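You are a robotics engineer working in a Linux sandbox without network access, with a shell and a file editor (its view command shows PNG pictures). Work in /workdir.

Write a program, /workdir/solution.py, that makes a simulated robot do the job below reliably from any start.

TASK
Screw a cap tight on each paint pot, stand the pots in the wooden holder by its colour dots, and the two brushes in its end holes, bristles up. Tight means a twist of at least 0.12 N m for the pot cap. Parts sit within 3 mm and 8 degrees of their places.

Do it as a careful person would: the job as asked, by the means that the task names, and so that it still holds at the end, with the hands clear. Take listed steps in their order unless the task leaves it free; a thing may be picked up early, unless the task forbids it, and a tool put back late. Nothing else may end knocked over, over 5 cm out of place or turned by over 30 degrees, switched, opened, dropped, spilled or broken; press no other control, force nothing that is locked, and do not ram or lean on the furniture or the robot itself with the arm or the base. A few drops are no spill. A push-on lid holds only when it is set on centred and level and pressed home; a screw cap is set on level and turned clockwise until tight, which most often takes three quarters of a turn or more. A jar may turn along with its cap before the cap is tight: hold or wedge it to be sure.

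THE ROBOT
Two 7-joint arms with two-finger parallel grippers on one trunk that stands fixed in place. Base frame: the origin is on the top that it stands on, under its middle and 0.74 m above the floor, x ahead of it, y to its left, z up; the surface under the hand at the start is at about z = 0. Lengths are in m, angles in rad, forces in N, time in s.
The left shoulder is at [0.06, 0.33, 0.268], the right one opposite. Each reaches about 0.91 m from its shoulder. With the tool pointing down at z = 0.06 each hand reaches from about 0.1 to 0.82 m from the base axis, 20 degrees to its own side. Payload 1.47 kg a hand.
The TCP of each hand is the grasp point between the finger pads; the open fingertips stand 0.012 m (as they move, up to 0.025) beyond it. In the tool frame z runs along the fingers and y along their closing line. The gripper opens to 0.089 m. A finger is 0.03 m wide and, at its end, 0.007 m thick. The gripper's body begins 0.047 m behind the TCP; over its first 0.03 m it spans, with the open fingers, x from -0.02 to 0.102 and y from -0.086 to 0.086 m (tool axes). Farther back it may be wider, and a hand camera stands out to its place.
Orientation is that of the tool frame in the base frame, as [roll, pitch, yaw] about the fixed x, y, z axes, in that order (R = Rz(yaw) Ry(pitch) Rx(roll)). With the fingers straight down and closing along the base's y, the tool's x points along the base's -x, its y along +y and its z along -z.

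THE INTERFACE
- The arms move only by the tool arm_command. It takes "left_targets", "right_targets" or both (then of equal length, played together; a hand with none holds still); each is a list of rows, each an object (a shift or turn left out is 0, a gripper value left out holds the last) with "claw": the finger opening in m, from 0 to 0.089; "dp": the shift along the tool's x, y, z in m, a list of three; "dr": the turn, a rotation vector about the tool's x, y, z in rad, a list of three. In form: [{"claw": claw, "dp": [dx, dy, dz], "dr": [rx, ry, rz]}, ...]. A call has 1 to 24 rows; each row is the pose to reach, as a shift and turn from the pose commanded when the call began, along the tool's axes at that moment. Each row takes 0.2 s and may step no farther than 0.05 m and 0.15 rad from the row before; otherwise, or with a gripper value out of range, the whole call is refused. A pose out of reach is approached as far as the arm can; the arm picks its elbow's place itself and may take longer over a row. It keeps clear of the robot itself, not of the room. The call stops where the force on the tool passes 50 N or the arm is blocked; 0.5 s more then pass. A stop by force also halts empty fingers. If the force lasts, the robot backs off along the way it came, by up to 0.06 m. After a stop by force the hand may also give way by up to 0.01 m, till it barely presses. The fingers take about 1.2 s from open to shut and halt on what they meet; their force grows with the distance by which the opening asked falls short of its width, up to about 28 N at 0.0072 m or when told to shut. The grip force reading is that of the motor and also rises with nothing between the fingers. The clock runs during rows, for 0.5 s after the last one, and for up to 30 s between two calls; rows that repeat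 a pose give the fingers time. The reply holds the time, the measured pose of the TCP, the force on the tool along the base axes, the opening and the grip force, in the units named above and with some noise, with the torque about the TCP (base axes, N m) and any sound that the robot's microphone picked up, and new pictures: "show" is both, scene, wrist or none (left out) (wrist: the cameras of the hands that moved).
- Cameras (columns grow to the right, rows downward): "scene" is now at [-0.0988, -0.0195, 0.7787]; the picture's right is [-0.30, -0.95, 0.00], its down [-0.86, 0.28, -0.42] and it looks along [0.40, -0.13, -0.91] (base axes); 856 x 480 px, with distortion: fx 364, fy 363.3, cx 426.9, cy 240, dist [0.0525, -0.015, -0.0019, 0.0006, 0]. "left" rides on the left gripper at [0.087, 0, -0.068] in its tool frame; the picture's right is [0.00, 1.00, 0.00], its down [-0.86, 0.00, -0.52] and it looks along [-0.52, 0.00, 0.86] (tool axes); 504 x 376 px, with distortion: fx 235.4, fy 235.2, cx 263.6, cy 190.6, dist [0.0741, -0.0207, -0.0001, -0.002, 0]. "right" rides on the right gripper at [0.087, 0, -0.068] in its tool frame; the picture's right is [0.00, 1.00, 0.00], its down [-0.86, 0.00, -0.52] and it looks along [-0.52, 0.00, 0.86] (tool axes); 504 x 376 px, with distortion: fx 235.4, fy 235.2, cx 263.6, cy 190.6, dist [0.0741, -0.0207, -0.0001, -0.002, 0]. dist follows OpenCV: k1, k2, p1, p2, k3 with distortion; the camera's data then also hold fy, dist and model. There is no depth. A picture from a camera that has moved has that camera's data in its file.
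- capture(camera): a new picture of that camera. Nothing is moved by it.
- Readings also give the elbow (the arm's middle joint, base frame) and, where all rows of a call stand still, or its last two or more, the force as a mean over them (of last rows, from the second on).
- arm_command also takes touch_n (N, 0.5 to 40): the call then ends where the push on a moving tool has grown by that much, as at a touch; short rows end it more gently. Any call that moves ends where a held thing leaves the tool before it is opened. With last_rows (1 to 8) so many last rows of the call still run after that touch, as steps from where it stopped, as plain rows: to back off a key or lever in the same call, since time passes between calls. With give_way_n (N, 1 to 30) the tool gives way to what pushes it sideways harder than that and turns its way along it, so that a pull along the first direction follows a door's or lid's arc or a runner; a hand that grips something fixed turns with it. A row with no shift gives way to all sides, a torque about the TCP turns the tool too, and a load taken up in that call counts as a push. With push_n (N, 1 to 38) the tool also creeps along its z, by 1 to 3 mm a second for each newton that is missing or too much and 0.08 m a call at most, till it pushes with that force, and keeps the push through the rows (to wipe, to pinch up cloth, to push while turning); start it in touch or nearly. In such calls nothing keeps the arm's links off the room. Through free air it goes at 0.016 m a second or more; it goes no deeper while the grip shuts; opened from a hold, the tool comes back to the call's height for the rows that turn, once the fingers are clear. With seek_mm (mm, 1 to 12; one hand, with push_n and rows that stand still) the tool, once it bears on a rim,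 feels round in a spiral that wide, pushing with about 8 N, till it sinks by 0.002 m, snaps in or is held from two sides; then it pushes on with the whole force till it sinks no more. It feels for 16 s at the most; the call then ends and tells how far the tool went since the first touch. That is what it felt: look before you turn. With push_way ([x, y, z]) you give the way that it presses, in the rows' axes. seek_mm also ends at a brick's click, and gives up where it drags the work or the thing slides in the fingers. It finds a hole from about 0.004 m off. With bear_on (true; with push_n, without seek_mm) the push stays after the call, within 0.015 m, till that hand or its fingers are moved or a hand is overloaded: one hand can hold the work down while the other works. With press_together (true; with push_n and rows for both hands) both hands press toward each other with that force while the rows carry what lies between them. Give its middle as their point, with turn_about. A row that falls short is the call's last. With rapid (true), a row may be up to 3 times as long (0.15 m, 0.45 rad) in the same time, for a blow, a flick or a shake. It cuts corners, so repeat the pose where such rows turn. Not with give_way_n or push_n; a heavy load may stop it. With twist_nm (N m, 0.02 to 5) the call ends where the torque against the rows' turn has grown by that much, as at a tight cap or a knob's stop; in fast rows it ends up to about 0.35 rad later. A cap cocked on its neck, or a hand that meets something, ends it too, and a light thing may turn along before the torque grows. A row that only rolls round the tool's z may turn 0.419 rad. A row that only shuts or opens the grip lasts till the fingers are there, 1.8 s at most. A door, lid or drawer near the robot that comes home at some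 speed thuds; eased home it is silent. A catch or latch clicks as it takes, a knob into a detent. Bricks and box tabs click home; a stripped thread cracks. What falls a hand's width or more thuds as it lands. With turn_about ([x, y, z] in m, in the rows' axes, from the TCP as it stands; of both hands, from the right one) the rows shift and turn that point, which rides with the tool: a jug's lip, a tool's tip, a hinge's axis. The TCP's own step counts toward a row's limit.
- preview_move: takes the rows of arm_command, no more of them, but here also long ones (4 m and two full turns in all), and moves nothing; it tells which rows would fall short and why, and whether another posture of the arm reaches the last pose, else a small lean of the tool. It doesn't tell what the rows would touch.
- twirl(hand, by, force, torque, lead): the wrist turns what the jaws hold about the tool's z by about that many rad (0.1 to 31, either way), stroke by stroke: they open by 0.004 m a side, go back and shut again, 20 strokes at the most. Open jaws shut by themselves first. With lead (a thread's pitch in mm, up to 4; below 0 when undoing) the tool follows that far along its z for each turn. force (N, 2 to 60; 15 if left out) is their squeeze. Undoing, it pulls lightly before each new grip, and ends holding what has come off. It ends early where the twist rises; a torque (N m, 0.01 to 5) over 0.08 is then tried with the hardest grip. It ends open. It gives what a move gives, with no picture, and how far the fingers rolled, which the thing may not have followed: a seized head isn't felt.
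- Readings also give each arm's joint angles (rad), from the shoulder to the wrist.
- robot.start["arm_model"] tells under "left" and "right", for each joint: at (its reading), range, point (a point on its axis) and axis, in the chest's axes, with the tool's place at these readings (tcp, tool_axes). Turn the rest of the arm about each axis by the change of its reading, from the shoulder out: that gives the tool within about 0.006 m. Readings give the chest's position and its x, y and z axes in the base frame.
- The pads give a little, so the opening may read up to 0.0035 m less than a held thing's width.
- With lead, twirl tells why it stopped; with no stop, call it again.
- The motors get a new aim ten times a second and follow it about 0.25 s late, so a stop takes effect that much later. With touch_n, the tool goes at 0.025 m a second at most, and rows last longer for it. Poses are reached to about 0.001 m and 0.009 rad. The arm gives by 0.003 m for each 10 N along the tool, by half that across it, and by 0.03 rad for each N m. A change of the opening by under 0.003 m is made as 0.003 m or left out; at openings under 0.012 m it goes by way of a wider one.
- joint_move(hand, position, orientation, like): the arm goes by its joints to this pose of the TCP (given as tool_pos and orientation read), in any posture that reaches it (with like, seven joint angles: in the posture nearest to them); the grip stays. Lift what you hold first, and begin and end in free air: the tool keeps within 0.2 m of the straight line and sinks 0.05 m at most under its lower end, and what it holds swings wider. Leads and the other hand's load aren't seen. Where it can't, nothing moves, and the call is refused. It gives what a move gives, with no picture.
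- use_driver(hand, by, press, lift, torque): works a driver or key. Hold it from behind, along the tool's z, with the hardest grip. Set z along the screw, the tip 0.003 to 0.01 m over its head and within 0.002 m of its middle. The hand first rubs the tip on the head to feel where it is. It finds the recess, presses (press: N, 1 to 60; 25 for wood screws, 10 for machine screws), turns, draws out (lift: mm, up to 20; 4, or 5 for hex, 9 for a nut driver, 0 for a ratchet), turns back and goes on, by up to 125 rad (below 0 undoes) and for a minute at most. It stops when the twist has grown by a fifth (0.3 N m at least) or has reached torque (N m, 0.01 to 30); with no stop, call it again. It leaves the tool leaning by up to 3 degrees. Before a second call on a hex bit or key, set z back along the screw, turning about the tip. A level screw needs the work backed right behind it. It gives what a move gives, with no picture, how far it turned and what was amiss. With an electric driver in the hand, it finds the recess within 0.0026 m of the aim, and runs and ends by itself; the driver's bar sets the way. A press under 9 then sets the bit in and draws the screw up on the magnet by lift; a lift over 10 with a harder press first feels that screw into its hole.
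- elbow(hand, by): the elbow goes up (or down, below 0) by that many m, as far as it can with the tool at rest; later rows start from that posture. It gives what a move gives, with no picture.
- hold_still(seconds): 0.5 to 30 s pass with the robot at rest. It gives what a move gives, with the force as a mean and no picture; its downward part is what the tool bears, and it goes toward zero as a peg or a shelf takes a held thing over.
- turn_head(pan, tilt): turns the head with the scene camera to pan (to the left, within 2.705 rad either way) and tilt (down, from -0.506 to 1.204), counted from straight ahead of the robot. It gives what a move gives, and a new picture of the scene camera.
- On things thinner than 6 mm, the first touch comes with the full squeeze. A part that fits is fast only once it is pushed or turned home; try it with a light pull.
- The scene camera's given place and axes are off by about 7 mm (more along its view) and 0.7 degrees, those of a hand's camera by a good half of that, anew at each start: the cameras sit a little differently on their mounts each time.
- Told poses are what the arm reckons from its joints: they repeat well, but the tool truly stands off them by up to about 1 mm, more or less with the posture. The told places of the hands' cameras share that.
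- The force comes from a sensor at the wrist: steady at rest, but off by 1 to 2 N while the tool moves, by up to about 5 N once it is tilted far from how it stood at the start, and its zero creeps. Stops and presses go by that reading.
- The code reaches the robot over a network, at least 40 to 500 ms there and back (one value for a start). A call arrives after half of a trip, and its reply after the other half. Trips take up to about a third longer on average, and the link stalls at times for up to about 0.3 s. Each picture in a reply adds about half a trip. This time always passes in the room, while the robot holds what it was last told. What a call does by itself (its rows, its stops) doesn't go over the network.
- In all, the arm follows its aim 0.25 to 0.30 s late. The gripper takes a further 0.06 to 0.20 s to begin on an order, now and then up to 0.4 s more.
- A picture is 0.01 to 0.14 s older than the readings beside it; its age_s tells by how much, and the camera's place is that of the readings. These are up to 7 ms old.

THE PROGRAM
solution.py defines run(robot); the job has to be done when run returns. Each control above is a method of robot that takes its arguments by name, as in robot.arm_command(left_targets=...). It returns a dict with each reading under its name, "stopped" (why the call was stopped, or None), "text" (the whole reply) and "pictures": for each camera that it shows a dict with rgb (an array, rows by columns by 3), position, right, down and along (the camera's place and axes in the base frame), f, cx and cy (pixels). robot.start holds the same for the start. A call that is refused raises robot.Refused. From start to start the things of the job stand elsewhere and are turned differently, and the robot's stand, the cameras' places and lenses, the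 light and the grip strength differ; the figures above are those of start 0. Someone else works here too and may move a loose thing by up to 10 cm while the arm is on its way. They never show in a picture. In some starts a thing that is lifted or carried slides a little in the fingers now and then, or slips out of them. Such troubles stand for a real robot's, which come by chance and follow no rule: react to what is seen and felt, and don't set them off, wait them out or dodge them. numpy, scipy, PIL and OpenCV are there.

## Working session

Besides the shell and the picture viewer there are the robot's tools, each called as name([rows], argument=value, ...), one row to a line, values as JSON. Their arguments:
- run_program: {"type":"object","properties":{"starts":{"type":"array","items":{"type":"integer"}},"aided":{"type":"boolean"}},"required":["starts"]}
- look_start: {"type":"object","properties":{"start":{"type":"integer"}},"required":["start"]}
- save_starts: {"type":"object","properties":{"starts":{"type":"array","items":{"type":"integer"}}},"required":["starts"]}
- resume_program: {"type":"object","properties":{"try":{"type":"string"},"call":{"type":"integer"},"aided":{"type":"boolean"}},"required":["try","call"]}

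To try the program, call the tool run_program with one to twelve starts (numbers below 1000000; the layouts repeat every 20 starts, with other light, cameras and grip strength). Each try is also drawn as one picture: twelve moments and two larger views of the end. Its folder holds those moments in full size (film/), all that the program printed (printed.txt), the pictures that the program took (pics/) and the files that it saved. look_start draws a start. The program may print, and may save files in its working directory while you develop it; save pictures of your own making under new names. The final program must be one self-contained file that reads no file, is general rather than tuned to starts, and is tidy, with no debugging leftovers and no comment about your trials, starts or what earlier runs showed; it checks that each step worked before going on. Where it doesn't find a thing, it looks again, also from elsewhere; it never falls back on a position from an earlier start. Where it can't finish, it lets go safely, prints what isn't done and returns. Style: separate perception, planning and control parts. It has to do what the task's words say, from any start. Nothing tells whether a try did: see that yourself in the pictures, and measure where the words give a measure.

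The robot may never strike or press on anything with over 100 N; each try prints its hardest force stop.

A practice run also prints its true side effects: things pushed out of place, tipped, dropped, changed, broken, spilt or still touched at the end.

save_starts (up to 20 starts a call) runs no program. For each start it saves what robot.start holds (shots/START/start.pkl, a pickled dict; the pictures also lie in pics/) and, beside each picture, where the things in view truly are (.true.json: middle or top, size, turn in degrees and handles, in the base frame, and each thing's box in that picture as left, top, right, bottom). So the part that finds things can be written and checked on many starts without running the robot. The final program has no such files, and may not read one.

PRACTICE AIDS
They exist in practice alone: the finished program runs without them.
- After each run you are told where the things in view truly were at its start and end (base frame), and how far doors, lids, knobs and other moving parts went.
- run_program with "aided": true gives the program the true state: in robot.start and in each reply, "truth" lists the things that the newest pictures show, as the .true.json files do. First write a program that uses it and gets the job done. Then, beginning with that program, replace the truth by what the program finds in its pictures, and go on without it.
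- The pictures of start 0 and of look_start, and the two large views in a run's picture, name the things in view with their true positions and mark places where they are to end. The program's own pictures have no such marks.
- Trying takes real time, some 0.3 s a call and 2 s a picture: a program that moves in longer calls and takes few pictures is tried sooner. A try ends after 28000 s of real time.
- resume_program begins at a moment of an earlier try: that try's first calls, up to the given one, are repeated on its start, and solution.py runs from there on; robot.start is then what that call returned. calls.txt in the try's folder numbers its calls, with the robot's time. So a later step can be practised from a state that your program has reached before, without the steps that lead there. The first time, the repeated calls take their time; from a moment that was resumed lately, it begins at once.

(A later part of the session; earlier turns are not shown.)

```bash
cd /workdir && cat src/g_plan.py src/h_arm.py
```

```text
@dataclass(eq=False)
class Reach:
    """A tool pose that one arm can take."""
    side: str
    tool: Pose
    joints: np.ndarray
    cost: float
    opening: float
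    detour: float = 0.0      # the cost of getting there from the arm's present posture
    sweep: float = 0.0       # how far the hand can turn clockwise from there


def cheapest(reaches, what):
    best = min(reaches, key=lambda reach: reach.cost + reach.detour, default=None)
    if best is None or not np.isfinite(best.cost):
        raise Setback(f"there is no way to {what}")
    return best


def can(plan, *arguments):
    """Whether a plan can be made."""
    try:
        plan(*arguments)
    except Setback:
        return False
    return True


def raised(pose, height):
    """The pose, lifted to a height if it is lower."""
    return pose.shifted(max(0.0, height - pose.pos[2]) * UP)


def drawn_back(tool, height):
    """The tool pose, raised to a height: along its own axis, but at 45 degrees if that is flatter."""
    way = at_height(-tool.z / max(-tool.z[2], norm(tool.z[:2])), 1.0)
    return tool.shifted(max(0.0, height - tool.pos[2]) * way)


def filled_in(postures):
    """Close-set postures along a path on which the joints turn evenly from one posture to the next."""
    return np.concatenate([np.linspace(a, b, 2 + int(np.abs(b - a).sum() / 0.06)) for a, b in zip(postures, postures[1:])])


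class Planner:
    """Chooses hands, grasps and paths. It reads the world and the arms' readings, and moves nothing."""

    def __init__(self, start, world, arms):
        self.world, self.arms = world, arms
        self.chains = {side: Chain(start, side) for side in arms}
        self.failed = []         # reaches that were tried in vain
        self.parks = {}
        self.choose_parks()

    def choose_parks(self):
        """Where each hand waits: ahead of its shoulder and, once the mat is known, well beside that."""
        for side, chain in self.chains.items():
            beside = OUTWARD[side] * (self.world.mat.pose.pos[1] - chain.shoulder[1]) + 0.46 if self.world.mat else 0.0
            place = chain.shoulder + 0.28 * X + OUTWARD[side] * np.clip(beside, 0.06, 0.24) * Y
            tool = Pose(at_height(place, 0.25), hand_axes(0.0))
            self.parks[side] = Reach(side, tool, chain.posture([tool])[0][0], 0.0, WIDE_OPEN)

    # ----- clearances

    def gaps(self, side, joints, on_tool, other_joints, without=()):
        """For each posture: the least gap to the ground, and the least gap to anything else."""
        centres, radii = self.chains[side].spheres(joints, on_tool)
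        world, other = self.world, self.chains[OTHER[side]]
        if world.mat is None:
            return np.full((2, len(joints)), 1.0)
        gap = np.full(centres.shape[:2], 1.0)
        for solid in world.solids(without) + world.rests + HEAD_POST + other.column:
            gap = np.minimum(gap, solid.distance(centres))
        x, y, z = np.moveaxis(world.mat.pose.local(centres), -1, 0)
        beside = MAT_SIZE[1] / 2 + WALL_BESIDE_MAT
        gap = np.minimum.reduce([gap, MAT_SIZE[0] / 2 - x, y + beside, np.maximum(beside - y, z - 0.15)])
        (others,), other_radii = other.spheres(other_joints[None], np.r_[HAND_BODY, FINGERS_BULK])
        other_radii[-len(FOREARM) - len(UPPER_ARM):] += ARMS_APART
        for centre, radius in zip(others, other_radii):
            gap = np.minimum(gap, np.linalg.norm(centres - centre, axis=-1) - radius)
        hand = slice(len(on_tool))
        for solid in self.chains[side].column:
            gap[:, hand] = np.minimum(gap[:, hand], solid.distance(centres[:, hand]))
        for index in range(-len(UPPER_ARM), 0):
            to_link = np.linalg.norm(centres[:, hand] - centres[:, [index]], axis=-1) - radii[index]
            gap[:, hand] = np.minimum(gap[:, hand], to_link)
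        return (world.ground_gap(centres) - radii).min(1), (gap - radii).min(1)

    def appraise(self, side, tools, opening, without=()):
        """A Reach for each tool pose, which is entered from above; the other arm is taken to be parked."""
        chain, hand = self.chains[side], hand_spheres(opening)
        joints, cost = chain.posture(tools)
        for share in (0.0, 0.2, 0.55, 1.0):
            live = np.flatnonzero(np.isfinite(cost))
            if len(live):
                poses = [drawn_back(tools[i], tools[i].pos[2] + share * (JUMP_HEIGHT - tools[i].pos[2])) for i in live]
                above, reached = chain.solve(poses, joints[live])
                ground, gap = self.gaps(side, above, hand, self.parks[OTHER[side]].joints, without)
                free = reached & np.isfinite(chain.strain(above)) & (ground > 0.001) & (gap > 0.001)
                cost[live] += np.where(free, 0.7 * ramp(gap, 0.012, 0.0) ** 2, np.inf)
        for old in self.failed:
            pos, axes = stacked(tools)
            alike = ramp(np.sum(axes * old.tool.axes, (1, 2)), 2.2, 3.0) * (np.linalg.norm(pos - old.tool.pos, axis=1) < 0.03)
            cost += (old.side == side) * 0.8 * alike
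        detours = 0.03 * np.abs(joints - self.arms[side].joints).sum(1)
        return [Reach(side, tool, angles, price + (math.pi - tool.tilt), opening, detour)
                for tool, angles, price, detour in zip(tools, joints, cost, detours)]

    # ----- taking and placing

    def grasps(self, thing, deepest):
        """Ways to take a thing at most so far behind the fingertips: (lean against its axis, tool pose, cost)."""
        shape, tip = thing.shape, fingertip(thing.shape.width)
        frame = Pose.along(thing.pose.pos + shape.held.mean() * thing.pose.z, thing.pose.z)
        contacts = np.array([(x, 0.0, tip - depth) for x in (0.0, 0.008, -0.008, 0.011, -0.011, 0.014, -0.014)
                             for depth in (0.009, 0.007, 0.0045, 0.003, 0.0015) if depth <= deepest])
        tips = np.array([(x, side * (shape.width / 2 + out), tip) for side in (1, -1) for out in (0.0, 0.013)
                         for x in np.linspace(-1, 1, 7) * FINGER_HALF_WIDTH])
        band = np.arange(*(shape.held - shape.held.mean()), 0.0005)
        for lean in np.radians((65, 75) if shape is BRUSH else (0, 15, -15, 30, -30, 40, -40, 50, 60, 70, 80)):
            line = contacts[:, None] + band[:, None] * hand_axes(0.0, lean)[2]
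            on_pad = 0.0005 * np.sum((line[..., 2] < tip) & (np.abs(line[..., 0]) < 0.0135), 1)
            weakness = 2 * ramp(on_pad, 0.013, 0.0) + 40 * np.abs(contacts[:, 0]) + 10 * (contacts[:, 2] - tip + 0.009)
            for azimuth in np.radians(range(0, 360, 15)):
                axes = frame.axes @ hand_axes(azimuth, lean)
                if axes[2, 2] > -math.cos(math.radians(80 if shape is BRUSH else 68)) or abs(axes[2, 1]) > 0.55:
                    continue
                origins = frame.pos - contacts @ axes.T
                points = origins[:, None] + tips @ axes.T
                gap = np.min([self.world.ground_gap(points), self.world.holder.solid.distance(points),
                              (points - thing.foot) @ thing.pose.z], (0, 2))
                costs = np.where((gap > 0.0015) & (on_pad > 0.004), weakness, np.inf)
                if np.isfinite(costs.min()):
                    yield lean, Pose(origins[costs.argmin()], axes), costs.min()

    def placings(self, side, shape, grip, seat):
        """Reaches that put a thing, held so, on a seat."""
        target = seat.pose_for(shape).shifted(0.002 * UP * (seat.depth == 0))
        tools = [target.turned(spin * target.z) @ grip.inverse() for spin in np.radians(range(0, 360, 15))]
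        without = [seat.host] if isinstance(seat.host, Thing) else []
        return self.appraise(side, tools, shape.width + 0.012, without)

    def delivery(self, side, seat):
        """The best Reach at a seat to which the arm can bring its load, and the tool pose a little above it."""
        load = self.arms[side].load
        reaches = self.placings(side, load.thing.shape, load.grip, seat)
        for reach in sorted(reaches, key=lambda reach: reach.cost + reach.detour)[:6]:
            above = reach.tool.shifted((seat.depth + 0.022) * UP)
            if np.isfinite(reach.cost) and can(self.route, reach, above):
                return reach, above
        raise Setback(f"there is no way to set down the {load.thing}")

    def transfer(self, thing, seat):
        """The best Reach to take a thing with, so that the same hand can put it on a seat.

        A close fit needs a cap or pot that was measured standing level, and a hand whose camera sees past it.
        """
        choices = []
        for spare, deepest, price in ((0.018, 0.009, 0.0), (0.009, 0.003, 0.4)):        # roomy, then cramped
            grasps = [grasp for grasp in self.grasps(thing, deepest)
                      if not seat.depth or thing.shape is BRUSH or (abs(grasp[0]) < 0.3 and thing.pose.tilt < 0.1)]
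            for side in self.arms if grasps else ():
                picks = self.appraise(side, [tool for _, tool, _ in grasps], thing.shape.width + spare, [thing])
                places = {}
                for (lean, tool, weakness), pick in zip(grasps, picks):
                    pick.cost += weakness + price
                    if pick.cost < min((choice.cost + choice.detour for choice in choices), default=np.inf):
                        if lean not in places:
                            places[lean] = self.placings(side, thing.shape, tool.inverse() @ thing.pose, seat)
                        pick.cost += min(place.cost + 0.08 * abs(place.joints[6] - pick.joints[6]) for place in places[lean])
                        choices.append(pick)
            if any(choice.cost < 1.0 for choice in choices):
                break
        return cheapest(choices, f"move the {thing}")

    def free_seats(self, shape, axis=UP):
        """A few places on the mat with room round them, handiest first."""
        mat = self.world.mat
        middles = mat.pose.place(
            level_grid((0.035 - MAT_SIZE[0] / 2, mat.leaflet_foot - 0.03), (-0.24, 0.24), 0.0, 0.01).reshape(-1, 3))
        middles[:, 2] += shape.reach_down(axis)
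        points = middles + np.linspace(-0.5, 0.5, 7)[:, None, None] * shape.length * axis
        room = np.min([solid.distance(points).min(0) for solid in self.world.solids() + self.world.rests], 0)
        awkward = sum(np.abs(np.linalg.norm((middles - chain.shoulder)[:, :2], axis=1) - 0.42) for chain in self.chains.values())
        merit = np.where(room > shape.radius + 0.012, np.minimum(room, 0.06) - 0.1 * awkward, -np.inf)
        for _ in range(4):
            best = middles[merit.argmax()]
            if np.isfinite(merit.max()):
                yield Seat(mat, mat.pose.local(best - shape.length / 2 * axis), axis=tuple(axis))
            merit[np.linalg.norm(middles - best, axis=1) < 0.06] = -np.inf

    def relay(self, thing):
        """A free seat to which a thing can be taken and at which it is easier to take; upright, if that can be."""
        lying = [heading(azimuth) for azimuth in np.radians((0, 90, -90, 180))]
        for axis in lying[:3] if thing.shape is BRUSH else [UP] + lying * (thing.pose.tilt > 1.8):
            for seat in self.free_seats(thing.shape, axis):
                if can(self.transfer, thing, seat):
                    return seat
        raise Setback(f"there is no way to move the {thing}")

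    # ----- screwing

    def windings(self, side, pos, without, longest):
        """Reaches from which a hand, fingers down round a cap at `pos`, can turn clockwise."""
        step = math.radians(10)
        ring = self.appraise(side, [Pose(pos, hand_axes(-step * i)) for i in range(36)], CAP.width + 0.008, without)
        for first, start in enumerate(ring):
            worst = start.cost
            for count in range(1, int(longest / step) + 1):
                last, now = ring[(first + count - 1) % 36], ring[(first + count) % 36]
                worst = max(worst, now.cost)
                if not np.isfinite(worst) or max(abs(now.joints[6]), abs(last.joints[6])) > WRIST_ROLL:
                    break
                cost = worst + 0.2 * start.cost + longest / (count * step)
                yield Reach(side, start.tool, start.joints, cost, start.opening, start.detour, count * step)

    def screwing(self, pot):
        """The best Reach to screw down the cap of a standing pot from."""
        shape = POTS[pot.name, pot.stage or Stage.CAPPED]
        pos = pot.foot + (shape.length / 2 + shape.held[0] - 0.002 + fingertip(CAP.width)) * UP
        return cheapest([reach for side in self.arms for reach in self.windings(side, pos, [pot], 3.3)],
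                        f"turn the cap of the {pot}")

    def vise(self, side, pot, grip):
        """Where one hand holds a pot by its cap, in the air, so that the other can take its body from the side."""
        for height in (0.16, 0.19, 0.22):
            foot = np.array([0.27, 0.05 * OUTWARD[side], height])
            if np.isfinite(self.steadying(OTHER[side], foot, 0.0).cost):
                pos = foot + (grip.pos[2] + pot.shape.length / 2) * UP
                return cheapest(self.windings(side, pos, [], 1.6), f"hold up the {pot}")
        raise Setback(f"there is no room to tighten the {pot}")

    def steadying(self, side, foot, back):
        """The Reach that takes a pot's body from the side, below the other hand's fingers, or stands `back` from it."""
        axes = hand_axes(OUTWARD[side] * math.pi / 2, math.radians(-80))
        tool = Pose(foot + 0.010 * UP - (0.012 + back) * axes[:, 2], axes)
        return self.appraise(side, [tool], VISE_OPENING)[0]

    # ----- looking and travelling

    def viewpoint(self, side, point, azimuth):
        """The Reach, fingers down over a point, with the camera as near to an azimuth as can be; None if there is none."""
        offsets = (0.0, 0.3, -0.3, 0.6, -0.6)
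        reaches = self.appraise(side, [Pose(point, hand_axes(azimuth + offset)) for offset in offsets], WIDE_OPEN)
        return next((reach for reach in reaches if reach.cost < 1.5), None)

    def route(self, reach, goal):
        """A clear path that rises, swings over, and comes down to a goal near a Reach.

        Returns the postures of the swing, between which the joints turn evenly, and whether the change
        of posture is so big that it is to be made by the joints.
        """
        side = reach.side
        arm, chain = self.arms[side], self.chains[side]
        far = np.abs(arm.joints - reach.joints).max() > 0.7
        by_joints = (far and not arm.load) or angle_between(arm.tool.z, goal.z) > 0.8
        lowest = JUMP_HEIGHT if by_joints else (SAFE_HEIGHT + arm.hang()) * (apart(arm.tool.pos, goal.pos) > 0.03)
        on_tool = hand_spheres(arm.opening)
        if arm.load:
            on_tool = np.r_[on_tool, load_spheres(arm.load.thing.shape, arm.load.grip)]

        def gaps(postures):
            return np.minimum(*self.gaps(side, filled_in(postures), on_tool, self.arms[OTHER[side]].joints))

        start, end = chain.solve([arm.tool, goal], [arm.joints, reach.joints])[0]
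        heights = [lowest] + [height for height in np.arange(0.11, 0.33, 0.035) if height > lowest]
        trials = []
        for detour, height in itertools.product((None, 0 * X, -0.05 * X, 0.05 * X), heights):
            ends = [drawn_back(arm.tool, height), drawn_back(goal, height)]
            (first,), up = chain.solve(ends[:1], [arm.joints], free_elbow=True)
            (last,), over = chain.solve(ends[1:], [end])
            stops, midway = [first, last], True
            if detour is not None:
                middle = Pose((ends[0].pos + ends[1].pos) / 2 + detour, chain.poses([(first + last) / 2])[0].axes)
                (via,), midway = chain.solve([middle], [(first + last) / 2])
                stops.insert(1, via)
            if up and over and midway:
                rise, across, descent = (gaps(leg) for leg in ([start, first], stops, [last, end]))
                if rise.min() > min(0.002, rise[0]) - 0.001 and descent.min() > 0.0:
                    if across.min() > 0.012:
                        return stops, by_joints
                    trials.append((across.min(), stops))
        widest = max((gap for gap, _ in trials), default=0.0)
        if widest < 0.0005:
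            raise Setback("there is no clear path")
        return next(stops for gap, stops in trials if gap > widest - 0.002), by_joints


# ======================================================================================
# Control
# ======================================================================================


@dataclass
class Load:
    """A thing in a hand: its pose in the tool's frame, and the place that it was taken from."""
    thing: Thing
    grip: Pose
    origin: Seat
    measured: bool = False   # whether a picture has shown the grip yet


def rows_along(poses, step, angle=0.13):
    """Evenly spaced poses along a path, without its first."""
    rows = [max(norm(b.pos - a.pos) / step, turn_between(a, b) / angle) + 1e-9 for a, b in zip(poses, poses[1:])]
    marks = np.r_[0.0, np.cumsum(rows)]
    places = np.interp(np.linspace(0, marks[-1], math.ceil(marks[-1]) + 1)[1:], marks, range(len(poses)))
    legs = np.minimum(places.astype(int), len(poses) - 2)
    return [between(poses[leg], poses[leg + 1], place - leg) for leg, place in zip(legs, places)]


class Rig:
    """The robot's controls and its latest readings."""

    def __init__(self, robot):
        self.robot, self.reading = robot, robot.start
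        self.arms = {side: Arm(self, side) for side in OUTWARD}
        self.scene_mount = np.zeros(6)

    def call(self, control, **arguments):
        try:
            reply = getattr(self.robot, control)(**arguments)
        except self.robot.Refused as refusal:
            raise Setback(f"{control} was refused: {refusal}") from refusal
        if "left_tool_pos" in reply:
            self.reading = reply
        return reply

    def look(self):
        return View(self.call("capture", camera="scene")["pictures"]["scene"], self.scene_mount)


class Arm:
    """One arm with its hand and camera. `aim` is the pose last commanded."""

    def __init__(self, rig, side):
        self.rig, self.side = rig, side
        self.aim = self.tool
        self.load, self.shut = None, False
        self.mount = np.zeros(6)
        self._tool_from_camera = self._camera(rig.reading["pictures"][side]).inverse() @ self.tool

    def _read(self, name):
        return np.array(self.rig.reading[f"{self.side}_{name}"], float)

    @staticmethod
    def _camera(picture):
        axes = Rotation.from_matrix(np.array([picture[k] for k in ("right", "down", "along")]).T).as_matrix()
        return Pose(np.array(picture["position"], float), axes)

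    @property
    def tool(self):
        return Pose(self._read("tool_pos"), Rotation.from_euler("xyz", self._read("orientation")).as_matrix())

    @property
    def joints(self):
        return self._read("joint angles")

    @property
    def opening(self):
        return float(self._read("grip_width"))

    def twist_about(self, point):
        """The torque on the tool about the vertical through a point."""
        return float((self._read("moment") + np.cross(self.tool.pos - point, self._read("wrist_force")))[2])

    def look(self):
        picture = self.rig.call("capture", camera=self.side)["pictures"][self.side]
        return View(picture, self.mount, self._camera(picture) @ self._tool_from_camera, self.opening)

    def command(self, rows, **options):
        return self.rig.call("arm_command", **{f"{self.side}_targets": rows}, **options)

    def follow(self, poses, **options):
        """Plays poses, one a row. Returns False if a touch or a twist, asked for in the options, ended it."""
        while poses:
            count = 1 + sum(1 for _ in itertools.takewhile(lambda pose: turn_between(self.aim, pose) < 2.9, poses[1:24]))
            steps = [self.aim.inverse() @ pose for pose in poses[:count]]
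            reply = self.command([{"dp": step.pos.tolist(), "dr": turn_of(step.axes).tolist()} for step in steps], **options)
            self.aim, poses = poses[count - 1], poses[count:]
            if not self._arrived(reply, bool(options)):
                return False
        return True

    def _arrived(self, reply, may_stop):
        stopped = reply["stopped"]
        short = "out of reach" in reply["text"] or norm(self.tool.pos - self.aim.pos) > 0.012
        if stopped or short:
            self.aim = self.tool
        if self.load and not self.holds(self.load.thing.shape):
            raise Setback(f"the {self.load.thing} slipped out of the fingers")
        if "left the tool" in (stopped or ""):
            raise Setback(f"what the {self.side} hand held has slipped")
        if (stopped and not may_stop) or (short and not stopped):
            raise Setback(f"the {self.side} arm did not get there: {stopped or 'out of reach'}")
        return not stopped

    def move(self, *poses, step=0.035, **options):
        """Goes along straight lines."""
        return self.follow(rows_along([self.aim, *poses], step), **options)

    def corrected(self, goal):
        """The aim that brings the tool to a goal if it stays as far off its aim as it is now."""
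        return goal @ (self.tool.inverse() @ self.aim)

    def jump(self, goal, joints):
        """Goes by the joints, into this posture."""
        reply = self.rig.call("joint_move", hand=self.side, position=goal.pos.tolist(), like=joints.tolist(),
                              orientation=Rotation.from_matrix(goal.axes).as_euler("xyz").tolist())
        self.aim = goal
        self._arrived(reply, False)

    def feel_down(self):
        """Presses lightly downward and feels round for a hole."""
        self.command([{}, {}], push_n=6.0, seek_mm=4.0, push_way=(-self.tool.axes[2]).tolist())
        self.aim = self.tool

    def hang(self):
        """How far the fingertips, or what they hold, reach under the TCP."""
        points = hand_spheres(self.opening)[:-len(HAND_BODY)]
        if self.load:
            points = np.r_[points, load_spheres(self.load.thing.shape, self.load.grip)]
        return float(-np.min(points[:, :3] @ self.tool.axes[2]))

    def open(self, opening):
        self.load, self.shut = None, False
        if abs(self.opening - opening) > 0.002:
            self.command([{"claw": float(min(opening, WIDE_OPEN))}])

    def holds(self, shape):
        return -0.0035 < self.opening - shape.width < 0.002

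    def clasp(self, shape):
        self.shut = True
        self.command([{"claw": 0.0}])
        if self.opening > shape.width + 0.002:
            self.command([{}, {}])
        if not self.holds(shape):
            raise Setback(f"the {self.side} fingers shut to {self.opening:.4f} m, not on what was meant")
```

```bash
cd /workdir && cat dbg.py; ls runs/022_start55; head -c 3000 runs/022_start55/log.txt
```

```text
# ---- dev patch
import time as _t, traceback as _tb, pickle as _pk
np.set_printoptions(precision=1,suppress=True,linewidth=200)
_S={'rig':None,'truth':None,'n':0,'depth':0,'pic':-1,'rec':[],'calls':[]}
def _now(): return _S['rig'].reading['time'] if _S['rig'] else 0
_F=[]
def _log(*a):
    if not _F: _F.append(open('log.txt','w'))
    _print('%6.1f #%d'%(_now(),_S['n']),'  '*_S['depth'],*a,flush=True,file=_F[0])
import builtins as _b
_print=_b.print
def print(*a):
    _log('>>>',*a)
    if not str(a[0]).startswith(('cap the','tighten the','stand ')): _print('%.0f'%_now(),str(a[0])[:900 if 'Trace' in str(a[0]) else 170],flush=True)
_call=Rig.call
def _c(self,control,**k):
    _S['rig']=self; r=_call(self,control,**k); _S['n']+=1
    if control in('capture','turn_head'): _S['pic']+=1
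    if r.get('truth'): _S['truth']=r['truth']
    _S['calls'].append((control,_S['pic'],{x:y for x,y in r.items() if x not in('pictures','text') and (x!='truth' or control=='capture')}))
    if r.get('stopped') and 'changed by as' not in r['stopped']: _log('stop',control,r['stopped'][:150])
    if 'out of reach' in r['text']: _log('TEXT',r['text'][:400].replace('\n',' | '))
    for l in r['text'].split('\n'):
        if any(w in l for w in('sound','heard','thud','crack','click')): _log('SOUND',l[:150])
    return r
Rig.call=_c
def _err(th,pose=None):
    pose=pose or th.pose
    if not _S['truth']: return ''
    key={'cap':'cap','brush':'brush'}.get(th.name,'paint pot'); c=pose.pos
    if th.name in PAINTS: c=pose.pos+(0.02195-th.shape.length/2)*pose.z
    T=[x for x in _S['truth'] if key in x['name']]
    if not T: return 'no truth'
    x=min(T,key=lambda x:norm(np.array(x['centre'])-c)); s='err %s tilt %s'%((c-np.array(x['centre']))*1e3,x.get('tilt'))
    C=[y for y in _S['truth'] if 'cap' in y['name'] and norm(np.subtract(y['centre'],x['centre']))<0.03]
    return s+(' capz %.0f'%(1e3*norm(np.subtract(C[0]['centre'],x['centre']))) if th.stage and C else '')
def _th(t): return '%s%s %s t%.0f %s'%(t,'' if t.stage is None else int(t.stage),t.pose.pos*1e3,np.degrees(t.pose.tilt),_err(t))
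def _rd(r): return f"{r.side[0]} {r.tool.pos*1e3} az{math.degrees(azimuth_of(r.tool.axes[:,0])):.0f} tilt{180-math.degrees(r.tool.tilt):.0f} c{r.cost:.2f} o{r.opening*1e3:.0f} q{r.joints}"
def _wrap(cls,name,before=None,after=None):
    f=getattr(cls,name)
    def g(self,*a,**k):
        if before: _log(name,before(self,*a,**k))
        _S['depth']+=bool(before)
        try: r=f(self,*a,**k)
        finally: _S['depth']-=bool(before)
        if after: _log(name+':',after(self,r,*a,**k))
        return r
    setattr(cls,name,g)
def _P(p): return (p.pos,p.axes)
def _V(v): return dict(pic=v._pic,pos=v.pos,axes=v.axes,tool=v.tool and _P(v.tool),opening=v.opening)
def _T(t): return (t.name,_P(t.pose),t.stage and int(t.stage)) if t.stage!=0 else (t.name,_P(t.pose),0)
def _W(w): return dict(mat=(_P(w.mat.pose),w.mat.leaflet_foot),holder=(_P(w.holder.pose),w.holder.paints),things=[_T(t) for t in w.things],rests=[(_P(s.pose),s.half) for s in w.rests])
_vi=View.__init__
def _vinit(self,*a,**k): _vi(self,*a,**k); self._pic=_S['pic']
View.__init__=_vinit
def _record(cls,name,f):
    o=getattr(cls,name)
    def g(self,*a): _S['rec'].append(dict(what=name,n=_S['n'],truth=_S['truth'],**f(self,*a))); return o(self,*a)
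    setattr(cls,name,g)
_record(World,'track',lambda w,v,it,sc=():dict(view=_V(v),world=_W(w),item=w.things.index(it) if isinstance(it,Thing) else None,screens=[(_P(s.pose),s.half) for s in sc]))
_record(World,'track_holder',lambda w,v,spot,sc:dict(view=_V(v),world=_W(w),spot=spot,screens=[(_P(s.pose),s.half) for s in sc]))
_record(World,'take_stock',lambda w,vs:dict(views=[_V(v) for v in vs],world=_W(w)))
_giv=grip_in_view
def grip_in_view(view,shape,grip,measured):
    _S['rec'].append(dict(what='grip',n=_S['n'],truth=_S['truth'],view=_V(view),grip=_P(grip),measured=measured,shape='cap' if shape is CAP else 'brush' if shape is BRUSH else [(k[0],int(k[1])) for k,s in POTS.items() if s is shape][0]))
    g=_giv(view,shape,grip,measured)
    if norm(g.pos-grip.pos)>0.002 or angle_between(g.z,grip.z)>0.07: _log('SLID',(g.pos-grip.pos)*1e3,'%.0f deg'%np.degrees(angle_between(g.z,grip.z)))
    if g is grip and not measured: _log('UNSEEN')
    return g
def _stock(w,r,*a): return 'holder %s %.1f\n'%(w.holder.pose.pos*1e3,np.degrees(azimuth_of(w.holder.pose.axes[:,0])))+'\n'.join('         '+_th(t) for t in w.things)
_wrap(World,'take_stock',None,_stock)
_wrap(World,'track',None,lambda w,r,v,it,*a:'p%d '%v._pic+(_th(it) if isinstance(it,Thing) else 'holder %s %.2f'%(it.pose.pos*1e3,np.degrees(azimuth_of(it.pose.axes[:,0])))))
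_wrap(World,'track_holder',None,lambda w,r,v,*a:'p%d %s %.2f'%(v._pic,w.holder.pose.pos*1e3,np.degrees(azimuth_of(w.holder.pose.axes[:,0]))))
_wrap(Worker,'_calibrate',None,lambda w,r,*a:'mounts %s %s %s mat %s %.3f'%(w.arms['left'].mount*1e3,w.arms['right'].mount*1e3,w.rig.scene_mount*1e3,w.world.mat.pose.pos*1e3,w.world.mat.leaflet_foot))
_wrap(Worker,'travel',lambda w,r,g=None:_rd(r))
_wrap(Worker,'check_load',None,lambda w,r,arm:'p%d grip %s z %s %s'%(r._pic,arm.load.grip.pos*1e3,np.degrees(arm.load.grip.z),_th(arm.load.thing)))
_wrap(Arm,'clasp',None,lambda a,r,s:'%s %.4f tool %s'%(a.side,a.opening,a.tool.pos*1e3))
_wrap(Worker,'lower',None,lambda w,r,arm,seat,n:'%s off %s'%(r,(np.array(_S['calls'][-1 if r else -2][2][arm.side+'_tool_pos'])-w.seated_tool(arm,seat).pos)*1e3))
_wrap(Worker,'feel_in',None,lambda w,r,arm,seat:'%s off %s'%(r,(arm.tool.pos-w.seated_tool(arm,seat).pos)*1e3))
_tw=Arm.twist_about
_TW=[]
def _twa(self,p): r=_tw(self,p); _TW.append(r); return r
Arm.twist_about=_twa
def _tws(*a):
    x=np.reshape(_TW,(-1,2))*[1,-1]; x=(x-x[0])*100; _TW.clear(); return ' '.join('%.0f/%.0f'%tuple(p) for p in x[1:])
_wrap(Worker,'tighten',None,_tws)
for _n in ('survey','run_down','recover','set_aside','unload','withdraw'):
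    _wrap(Worker,_n,lambda *a,**k:'')
_run=run
def run(robot):
    t=_t.process_time()
    try: _run(robot)
    except Exception: print(_tb.format_exc())
    _log('cpu %.1f'%(_t.process_time()-t))
    _pk.dump(dict(rec=_S['rec'],calls=_S['calls']),open('rec.pkl','wb'))
calls.txt
film
film.png
log.txt
pics
printed.txt
rec.pkl
solution.py
   0.0 #0  survey 
   0.0 #0    travel l [339.9 390.  250. ] az0 tilt0 c0.00 o88 q[-0.2 -0.7  0.   2.6  0.   1.3 -0.2]
   3.2 #1    travel r [ 340.1 -390.   250. ] az0 tilt0 c0.00 o88 q[-0.2 -0.7  0.   2.6 -0.   1.3 -0.2]
   6.5 #3    travel l [356.7 105.7 210. ] az52 tilt0 c0.00 o88 q[ 0.6 -0.3  0.   2.4  0.   1.   1.5]
  10.4 #5    travel l [316.7 -24.3 150. ] az-17 tilt0 c0.00 o88 q[ 0.9 -0.   0.   2.3  0.   0.9  0.6]
  13.1 #8    travel l [356.7  95.7 210. ] az-92 tilt0 c0.00 o88 q[ 0.7 -0.3  0.   2.4  0.   1.  -0.9]
  16.5 #11    travel l [376.7 -34.3 150. ] az-166 tilt0 c0.01 o88 q[ 0.9  0.1  0.   2.1  0.   0.9 -2. ]
  19.6 #14    travel l [339.9 390.  250. ] az0 tilt0 c0.00 o88 q[-0.2 -0.7  0.   2.6  0.   1.3 -0.2]
  23.2 #16    travel r [ 356.7 -154.3  210. ] az-52 tilt0 c0.00 o88 q[ 0.5 -0.4  0.   2.5 -0.   1.1  1.4]
  25.9 #18    travel r [316.7 -24.3 150. ] az17 tilt0 c0.00 o88 q[ 0.9 -0.1  0.   2.4 -0.   0.8  0.6]
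  28.7 #21    travel r [ 356.7 -144.3  210. ] az92 tilt0 c0.00 o88 q[ 0.6 -0.4  0.   2.5 -0.   1.1 -1. ]
  32.1 #24    travel r [376.7 -14.3 150. ] az166 tilt0 c0.00 o88 q[ 0.8  0.   0.   2.3 -0.   0.9 -2.1]
  35.0 #27    _calibrate: mounts [ 2.6 -1.1 -2.7  0.4  0.7  0.6] [-5.  -3.3  5.6 -1.6  2.7  2.4] [-0.9  2.1  6.6 -2.4 -1.2 -6. ] mat [462.7 -26.3   9. ] 0.063
  35.0 #27    take_stock: holder [356.5 -25.   33. ] 0.2
         yellow pot0 [459.5 -59.2  31. ] t0 err [ 0.5 -0.2 -0. ] tilt 0
         orange pot0 [470.5 146.9  31. ] t0 err [ 0.5 -0.1 -0. ] tilt 0
         red pot0 [ 487.9 -197.3   31. ] t0 err [-0.1 -0.3 -0. ] tilt 0
         pink pot0 [458.5   9.   31. ] t0 err [-0.5  0.  -0. ] tilt 0
         blue pot0 [ 486.1 -133.2   31. ] t0 err [ 0.1 -0.2 -0. ] tilt 0
         brown pot0 [458.4  77.3  31. ] t0 err [-0.6 -0.7 -0. ] tilt 0
         brush [ 356.8 -260.    24.7] t90 err [-1.2 -0.  -0.3] tilt 90
         brush [356.4 209.3  24.7] t90 err [-1.6 -0.7 -0.3] tilt 90
         cap [ 218.6 -233.4   15.5] t0 err [-0.4  0.6 -0.5] tilt 0
         cap [231.4 -43.3  15.5] t0 err [ 0.4  0.7 -0.5] tilt 0
         cap [ 188.2 -104.5   11.9] t22 err [ 0.2  0.5 -1.1] tilt 22
         cap [285.3  45.8  15.5] t0 err [-0.7 -0.2 -0.5] tilt 0
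         cap [226.5 178.3  15.5] t0 err [-0.5 -0.7 -0.5] tilt 0
         cap [192.8  96.9  14. ] t31 err [-0.2 -0.1 -0. ] tilt 31
  35.0 #27  >>> cap the yellow pot
  35.0 #27  travel l [339.9 433.7 250. ] az0 tilt0 c0.00 o88 q[-0.4 -0.6  0.   2.5  0.   1.2 -0.4]
  66.0 #28  travel r [231.4 -43.3  35.4] az180 tilt0 c0.53 o52 q[ 1.  -0.   0.   2.7 -0.   0.4 -2.1]
  69.0 #31  track: p9 cap [231.6 -43.5  15.5] t0 err [ 0.6  0.5 -0.5] tilt 0
  74.5 #34  clasp: right 0.0339 tool [231.5 -43.2  35.5]
  75.7 #36  check_load: p10 grip [-0.2  0.9 20.1] z [  0.4  -0.  -57.3] cap [232.5 -43.   54.8] t0 err [ 0.5 -0.  -0.2] tilt 0
  75.7 #36  travel r [459. -60.  73.] az150 tilt0 c0.07 o46 q[ 0.6  0.3  0.   2.2  0.   0.7 -2. ]
  78.0 #38  check_load: p11 grip [-0.2  0.9 20.1] z [  0.4  -0.  -57.3] cap [45
```

```bash
cd /workdir && for s in 27 31 32 43 48 50; do echo "== $s"; grep -n -B4 -A1 "shut to" runs/022_start$s/log.txt | cut -c1-170; n=$(grep -n "shut to" runs/022_start$s/log.txt | head -1 | cut -d: -f1); tail -n +$n runs/022_start$s/log.txt | grep -m1 -A14 take_stock | grep " cap " | cut -c1-100; done
```

```text
== 27
30-  39.7 #27  set_aside 
31-  39.7 #27    travel r [ 340.1 -570.   250. ] az0 tilt0 c0.00 o88 q[-0.7 -0.4  0.   2.3  0.   1.2 -0.7]
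32-  73.7 #29    travel l [ 134.1 -210.1   35.2] az10 tilt20 c2.76 o52 q[1.3 0.5 0.  2.  0.6 0.6 1.1]
33-  79.4 #33    track: p9 cap [ 136.  -210.4   11.5] t21 err [-2.   0.6 -0.5] tilt 21
34:  87.3 #36  >>> setback while trying to cap the yellow pot: the left fingers shut to 0.0000 m, not on what was meant
35-  87.3 #36  recover 
         cap [  77.5 -170.1    6.5] t0 err [ 0.5 -0.1 -0.5] tilt 0
         cap [ 201.5 -232.2   15.5] t0 err [ 0.5 -0.2 -0.5] tilt 0
         cap [149.5  31.8  15.5] t0 err [-0.5  0.8 -0.5] tilt 0
         cap [238.5 -93.1  15.5] t0 err [-0.5  0.9 -0.5] tilt 0
         cap [ 137.3 -270.    11.5] t21 err [ 0.3  0.  -0.5] tilt 21
         cap [180.6 -39.1  15.5] t0 err [-0.4  0.9 -0.5] tilt 0
== 31
105- 364.1 #188    lower: True off [-0.2  0.2 -0.4]
106- 366.9 #190  travel l [339.9 390.2 250. ] az0 tilt0 c0.00 o88 q[-0.2 -0.7  0.   2.6 -0.   1.2 -0.2]
107- 373.1 #192  travel r [262.2 -16.2  35.4] az90 tilt0 c0.44 o52 q[ 1.   0.1  0.   2.6 -0.   0.5 -0.6]
108- 378.6 #196  track: p32 cap [262.4 -16.6  15.5] t0 err [ 0.4  0.4 -0.5] tilt 0
109: 385.2 #199  >>> setback while trying to cap the red pot: the right fingers shut to 0.0000 m, not on what was meant
110- 385.2 #199  recover 
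         cap [ 191.1 -209.9   14. ] t26 err [0.1 1.1 1. ] tilt 25
         cap [192.  -34.8  13.8] t29 err [-0.   0.2 -0.2] tilt 29
         cap [216.3  39.   15.5] t0 err [-0.7 -0.  -0.5] tilt 0
         cap [272.4  52.7  15.5] t0 err [-0.6 -0.3 -0.5] tilt 0
 422.2 #222  >>> cap the red pot
== 32
29-  35.4 #27  >>> cap the yellow pot
30-  35.4 #27  travel r [ 340.1 -569.9  250. ] az0 tilt0 c0.00 o88 q[-0.7 -0.4  0.   2.3 -0.   1.2 -0.7]
31-  68.8 #29  travel l [ 219.5 -166.1   35.4] az-90 tilt0 c1.13 o52 q[ 1.3  0.5  0.   2.  -0.   0.7 -0.3]
32-  75.5 #33  track: p9 cap [ 220.2 -162.8   15.5] t0 err [ 0.2  2.2 -0.5] tilt 0
33:  81.3 #36  >>> setback while trying to cap the yellow pot: the left fingers shut to 0.0000 m, not on what was meant
34-  81.3 #36  recover 
         cap [139.   62.4   6.5] t0 err [-1.   1.4 -0.5] tilt 0
         cap [ 253.1 -344.2   15.5] t0 err [-0.9 -1.2 -0.5] tilt 0
         cap [ 187.  -254.5   11.9] t22 err [-1.  -0.5 -0.1] tilt 21
         cap [239.   -4.3  15.5] t0 err [-1.   1.7 -0.5] tilt 0
         cap [ 289.4 -206.7   15.5] t0 err [-0.6 -0.7 -0.5] tilt 0
         cap [ 234.4 -101.5   15.5] t0 err [-0.6  1.5 -0.5] tilt 0
== 43
29-  50.0 #27  >>> cap the yellow pot
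30-  50.0 #27  travel l [340. 434. 250.] az0 tilt0 c0.00 o88 q[-0.4 -0.6  0.   2.5  0.   1.2 -0.4]
31-  82.2 #28  travel r [229.5 -50.8  35.4] az165 tilt0 c0.53 o52 q[ 1.  -0.   0.   2.8 -0.   0.4 -1.9]
32-  86.2 #31  track: p9 cap [229.6 -50.7  15.5] t0 err [-0.4  0.3 -0.5] tilt 0
33:  94.1 #34  >>> setback while trying to cap the yellow pot: the right fingers shut to 0.0000 m, not on what was meant
34-  94.1 #34  recover 
         cap [166.6 -78.7  15.5] t0 err [-0.4  0.3 -0.5] tilt 0
         cap [ 205.1 -194.7   15.5] t0 err [-0.9  0.3 -0.5] tilt 0
         cap [ 240.2 -134.4   15.5] t0 err [-0.8  0.6 -0.5] tilt 0
         cap [133.2  19.1  11.6] t18 err [0.2 0.1 0.6] tilt 18
         cap [204.5   8.9  15.5] t0 err [ 0.5 -0.1 -0.5] tilt 0
         cap [138.  168.2  12.9] t21 err [0.  0.2 0.9] tilt 21
== 48
202- 753.2 #414  >>> cap the brown pot
203- 753.2 #414  set_aside 
204- 753.2 #414    travel r [132.6 128.4  36. ] az-2 tilt3 c1.83 o52 q[1.4 0.3 0.  2.3 0.1 0.6 1.3]
205- 761.0 #417    track: p61 cap [140.6 128.4  12.8] t27 err [-1.4  0.4 -1.2] tilt 27
206: 768.6 #420  >>> setback while trying to cap the brown pot: the right fingers shut to 0.0000 m, not on what was meant
207- 768.6 #420  recover 
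         cap [ 94.2 205.7   6.5] t0 err [ 0.2 -0.3 -0.5] tilt 0
 807.4 #443  >>> cap the brown pot
 842.3 #447    track: p71 cap [ 93.1 206.2   6.5] t0 err [-0.9  0.2 -0.5] tilt 0
== 50
75- 229.7 #126  >>> cap the orange pot
76- 229.7 #126  travel r [ 340.  -487.5  250. ] az0 tilt0 c0.00 o88 q[-0.5 -0.5  0.   2.5 -0.   1.2 -0.5]
77- 235.3 #128  travel l [285.3 141.5  35.4] az-45 tilt0 c0.77 o52 q[ 0.7 -0.1  0.   2.9  0.   0.4 -0.1]
78- 239.6 #132  track: p23 cap [285.4 141.7  15.5] t0 err [ 0.4 -0.3 -0.5] tilt 0
79: 245.6 #135  >>> setback while trying to cap the orange pot: the left fingers shut to 0.0000 m, not on what was meant
80- 245.6 #135  recover 
         cap [ 241.4 -201.1   15.5] t0 err [-1.6 -0.1 -0.5] tilt 0
         cap [192.5  51.3  14. ] t28 err [ 0.5 -0.7 -0. ] tilt 29
         cap [ 187.1 -168.4   12.4] t22 err [-0.9 -0.4 -0.6] tilt 22
         cap [264.9  76.2  15.5] t0 err [ 0.9 -0.8 -0.5] tilt 0
         cap [248.9 211.4  15.5] t0 err [ 0.9 -0.6 -0.5] tilt 0
 278.6 #158  >>> cap the orange pot
```

```bash
cd /workdir && grep -n "holder\|>>>\|SLID\|SOUND\|stop\|lower\|feel_in" runs/022_start55/log.txt | sed -n '20,200p' | cut -c1-170
```

```text
170: 510.0 #296    take_stock: holder [356.7 -25.1  33. ] 0.1
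182: 510.0 #296  >>> cap the pink pot
192: 555.4 #308  lower: True off [-0.  -0.   0.7]
193: 557.7 #310  >>> tighten the pink pot
210: 642.7 #363  SLID [-1.3  0.9 -1.2] 0 deg
220: 671.9 #379  lower: True off [-0.4  0.5  0.1]
221: 674.2 #381  >>> cap the blue pot
230: 699.8 #395    lower: True off [-0.4 -0.9 -0.3]
241: 724.6 #413  lower: True off [-0.3 -0.3  0.8]
242: 726.9 #415  >>> tighten the blue pot
266: 834.0 #485  lower: True off [-0.7  0.7  0.3]
267: 836.3 #487  >>> cap the brown pot
275: 859.6 #500    lower: True off [0.4 0.4 0.7]
286: 885.5 #518  lower: True off [0.5 0.1 1.2]
287: 887.8 #520  >>> tighten the brown pot
307: 976.7 #576  lower: True off [-0.   0.1 -0.1]
308: 979.0 #578  >>> stand the yellow pot in the holder
315: 992.6 #588  track_holder: p94 [356.6 -25.1  33. ] 0.14
317: 994.2 #590  track_holder: p95 [356.5 -24.9  33. ] 0.14
318: 997.1 #591  lower: True off [ 1.2 -1.   0.5]
319: 999.4 #593  >>> stand the orange pot in the holder
323:1008.9 #601  SLID [-0.8 -0.5 12.2] 0 deg
327:1011.5 #603  track_holder: p98 [356.8 -25.1  33. ] 0.14
329:1013.1 #605  track_holder: p99 [356.7 -25.   33. ] 0.14
330:1016.0 #606  lower: True off [ 0.  -0.6 -0.6]
331:1018.3 #608  >>> stand the red pot in the holder
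336:1033.7 #619  SLID [-2.4  1.1  0.6] 1 deg
340:1036.7 #621  track_holder: p102 [357.6 -25.   33. ] 0.14
342:1038.2 #623  track_holder: p103 [357.3 -24.8  33. ] 0.14
343:1040.8 #625  lower: False off [ 0.7 -0.7 15.2]
345:1040.8 #626  track_holder: p104 [357.  -24.3  33. ] 0.14
346:1043.3 #628  lower: False off [-0.   0.2 15.6]
348:1043.3 #629  track_holder: p105 [356.7 -22.5  33. ] 0.14
349:1045.8 #631  lower: False off [ 0.7  1.6 17.3]
351:1045.8 #632  track_holder: p106 [356.9 -22.9  33. ] 0.14
352:1048.9 #633  lower: True off [-0.2 -1.  -0.6]
353:1051.1 #635  >>> stand the pink pot in the holder
357:1060.2 #643  SLID [-1.8  1.1  0.1] 1 deg
361:1062.5 #645  track_holder: p109 [356.9 -22.7  33. ] 0.14
363:1064.0 #647  track_holder: p110 [356.6 -22.8  33. ] 0.14
364:1066.9 #648  lower: True off [0.1 0.1 0.1]
365:1069.0 #650  >>> stand the blue pot in the holder
369:1079.0 #657  stop arm_command stopped in row 3 (right hand): the held thing left the tool; the commanded pose is now the measured one
370:1079.0 #657  >>> setback while trying to stand the blue pot in the holder: the blue pot slipped out of the fingers
386:1107.1 #679    take_stock: holder [356.4 -22.9  33. ] 0.2
395:1107.1 #679  >>> stand the blue pot in the holder
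402:1141.8 #689  track_holder: p123 [356.7 -22.4  33. ] 0.24
404:1143.3 #691  track_holder: p124 [356.6 -22.7  33. ] 0.24
405:1146.2 #692  lower: True off [0.4 0.1 0.5]
406:1148.7 #694  >>> stand the brown pot in the holder
410:1160.7 #702  SLID [-2.4  1.1  0.9] 1 deg
414:1163.5 #704  track_holder: p127 [356.4 -22.5  33. ] 0.24
416:1165.1 #706  track_holder: p128 [356.3 -22.7  33. ] 0.24
417:1167.6 #708  lower: False off [ 0.8 -0.4 15.5]
419:1167.6 #709  track_holder: p129 [356.6 -22.1  33. ] 0.24
420:1170.1 #711  lower: False off [ 0.7  0.  16.4]
422:1170.1 #712  track_holder: p130 [356.5 -21.7  33. ] 0.24
423:1172.9 #714  lower: False off [ 0.9  1.6 17.4]
425:1172.9 #715  track_holder: p131 [356.4 -22.   33. ] 0.24
426:1176.5 #716  lower: True off [ 0.9 -1.  -0.4]
427:1178.8 #718  >>> stand a brush in the first end hole
435:1202.0 #733  track_holder: p134 [356.2 -23.5  33. ] 0.24
437:1204.0 #735  track_holder: p135 [356.3 -23.1  33. ] 0.24
438:1207.3 #736  lower: True off [ 0.6 -0.2 -1.1]
439:1209.6 #738  >>> stand a brush in the second end hole
447:1233.6 #752  track_holder: p138 [355.3 -20.2  33. ] 0.35
449:1235.7 #754  track_holder: p139 [355.5 -20.3  33. ] 0.35
450:1238.5 #756  lower: False off [ 0.6 -0.2 16.6]
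452:1238.5 #757  track_holder: p140 [355.7 -20.1  33. ] 0.35
453:1241.8 #758  lower: True off [ 0.6 -0.2 -1.1]
465:1270.6 #780    take_stock: holder [356.2 -21.3  33. ] 0.3
478:1279.2 #781  >>> all done
```

```bash
cd /workdir && for s in 27 31 32 43 44 48 50 55; do echo "== $s"; grep "tighten:" runs/022_start$s/log.txt | sed 's/.*tighten: //' | awk '{printf "%d:%s  ", NF, $NF} END {print ""}'; grep -c "lower: False" runs/022_start$s/log.txt;  grep "feel_in\|SLID\|SOUND\|UNSEEN" runs/022_start$s/log.txt | cut -c1-130; done
```

```text
== 27
4:47/49  4:45/46  6:44/45  5:42/42  4:40/39  7:41/40  
2
 570.0 #277  SLID [-1.6  1.1  0.7] 1 deg
 573.0 #279  SLID [ 1.3  0.3 -1.7] 1 deg
 948.6 #494  SLID [ 1.7  1.2 -1. ] 3 deg
1104.8 #591  SLID [-1.8 -0.6  0.9] 0 deg
1129.3 #606  SLID [-2.1 -0.1  1.5] 1 deg
== 31
4:28/28  5:45/38  5:36/36  4:38/41  4:29/32  4:45/46  
3
 356.5 #185    SLID [ 1.7 -0.6 -1.1] 1 deg
 474.6 #234    SLID [ 1.5 -0.1 -2.5] 1 deg
 779.7 #403    SLID [ 1.5 -0.7 -1.4] 1 deg
 901.7 #473  SLID [-2.4  0.6 -1.8] 1 deg
1242.7 #677  SLID [-2.   0.6  0.6] 1 deg
== 32
9:33/32  5:39/38  5:32/33  7:40/43  6:34/32  9:47/42  
2
 157.9 #71  SLID [-1.7 -0.   1.5] 2 deg
 745.8 #423    SLID [ 2.3  0.1 -3.4] 1 deg
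1004.4 #585  SLID [-2.1 -0.6  0.6] 1 deg
1316.9 #793  SLID [-2.1 -0.5  0.8] 1 deg
== 43
4:39/41  4:35/36  4:40/37  5:36/37  4:42/47  4:37/39  
0
 677.6 #301  SLID [ 1.8  0.5 -2.8] 2 deg
1400.8 #656  SLID [ 2.2  0.3 -0.1] 0 deg
== 44
4:40/39  4:43/41  5:38/39  9:40/38  4:38/44  13:41/42  
2
 172.3 #96  SLID [ 1.9  0.5 -0.4] 1 deg
== 48
4:46/45  4:39/43  9:31/38  6:29/28  4:36/35  9:49/49  
7
 478.6 #256  SLID [-1.9 -0.3  1.4] 1 deg
 961.8 #518  SLID [-1.7 -0.1 -1.4] 1 deg
1005.8 #540  SLID [-2.   0.1  0.9] 0 deg
1050.8 #570  SLID [-2.6 -0.4  0.4] 0 deg
1143.0 #628  SLID [-2.5 -0.4  0.3] 1 deg
1201.1 #664  SLID [-2.7 -0.3  0.2] 0 deg
== 50
4:43/46  6:54/51  8:34/37  5:45/40  5:49/52  5:46/47  
3
 197.6 #108  SLID [1.6 0.  1.4] 1 deg
 321.8 #168  SLID [-1.4  0.2  1.8] 4 deg
 455.1 #250  SLID [ 3.2 -0.2 -1.4] 3 deg
 593.0 #340    SLID [ 2.  -0.1 -0.5] 1 deg
 689.6 #401  SLID [2.1 0.  0.1] 1 deg
1186.0 #711  SLID [ 2.1 -0.2 -0. ] 0 deg
== 55
6:47/43  7:33/37  9:44/40  4:39/39  11:41/45  7:48/43  
7
 253.4 #151  SLID [-1.3 -0.5  1.8] 1 deg
 385.3 #235  SLID [-2.9  1.1 -0.6] 0 deg
 423.4 #257  SLID [-2.1 -0.1  1.6] 0 deg
 642.7 #363  SLID [-1.3  0.9 -1.2] 0 deg
1008.9 #601  SLID [-0.8 -0.5 12.2] 0 deg
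1033.7 #619  SLID [-2.4  1.1  0.6] 1 deg
1060.2 #643  SLID [-1.8  1.1  0.1] 1 deg
1160.7 #702  SLID [-2.4  1.1  0.9] 1 deg
```

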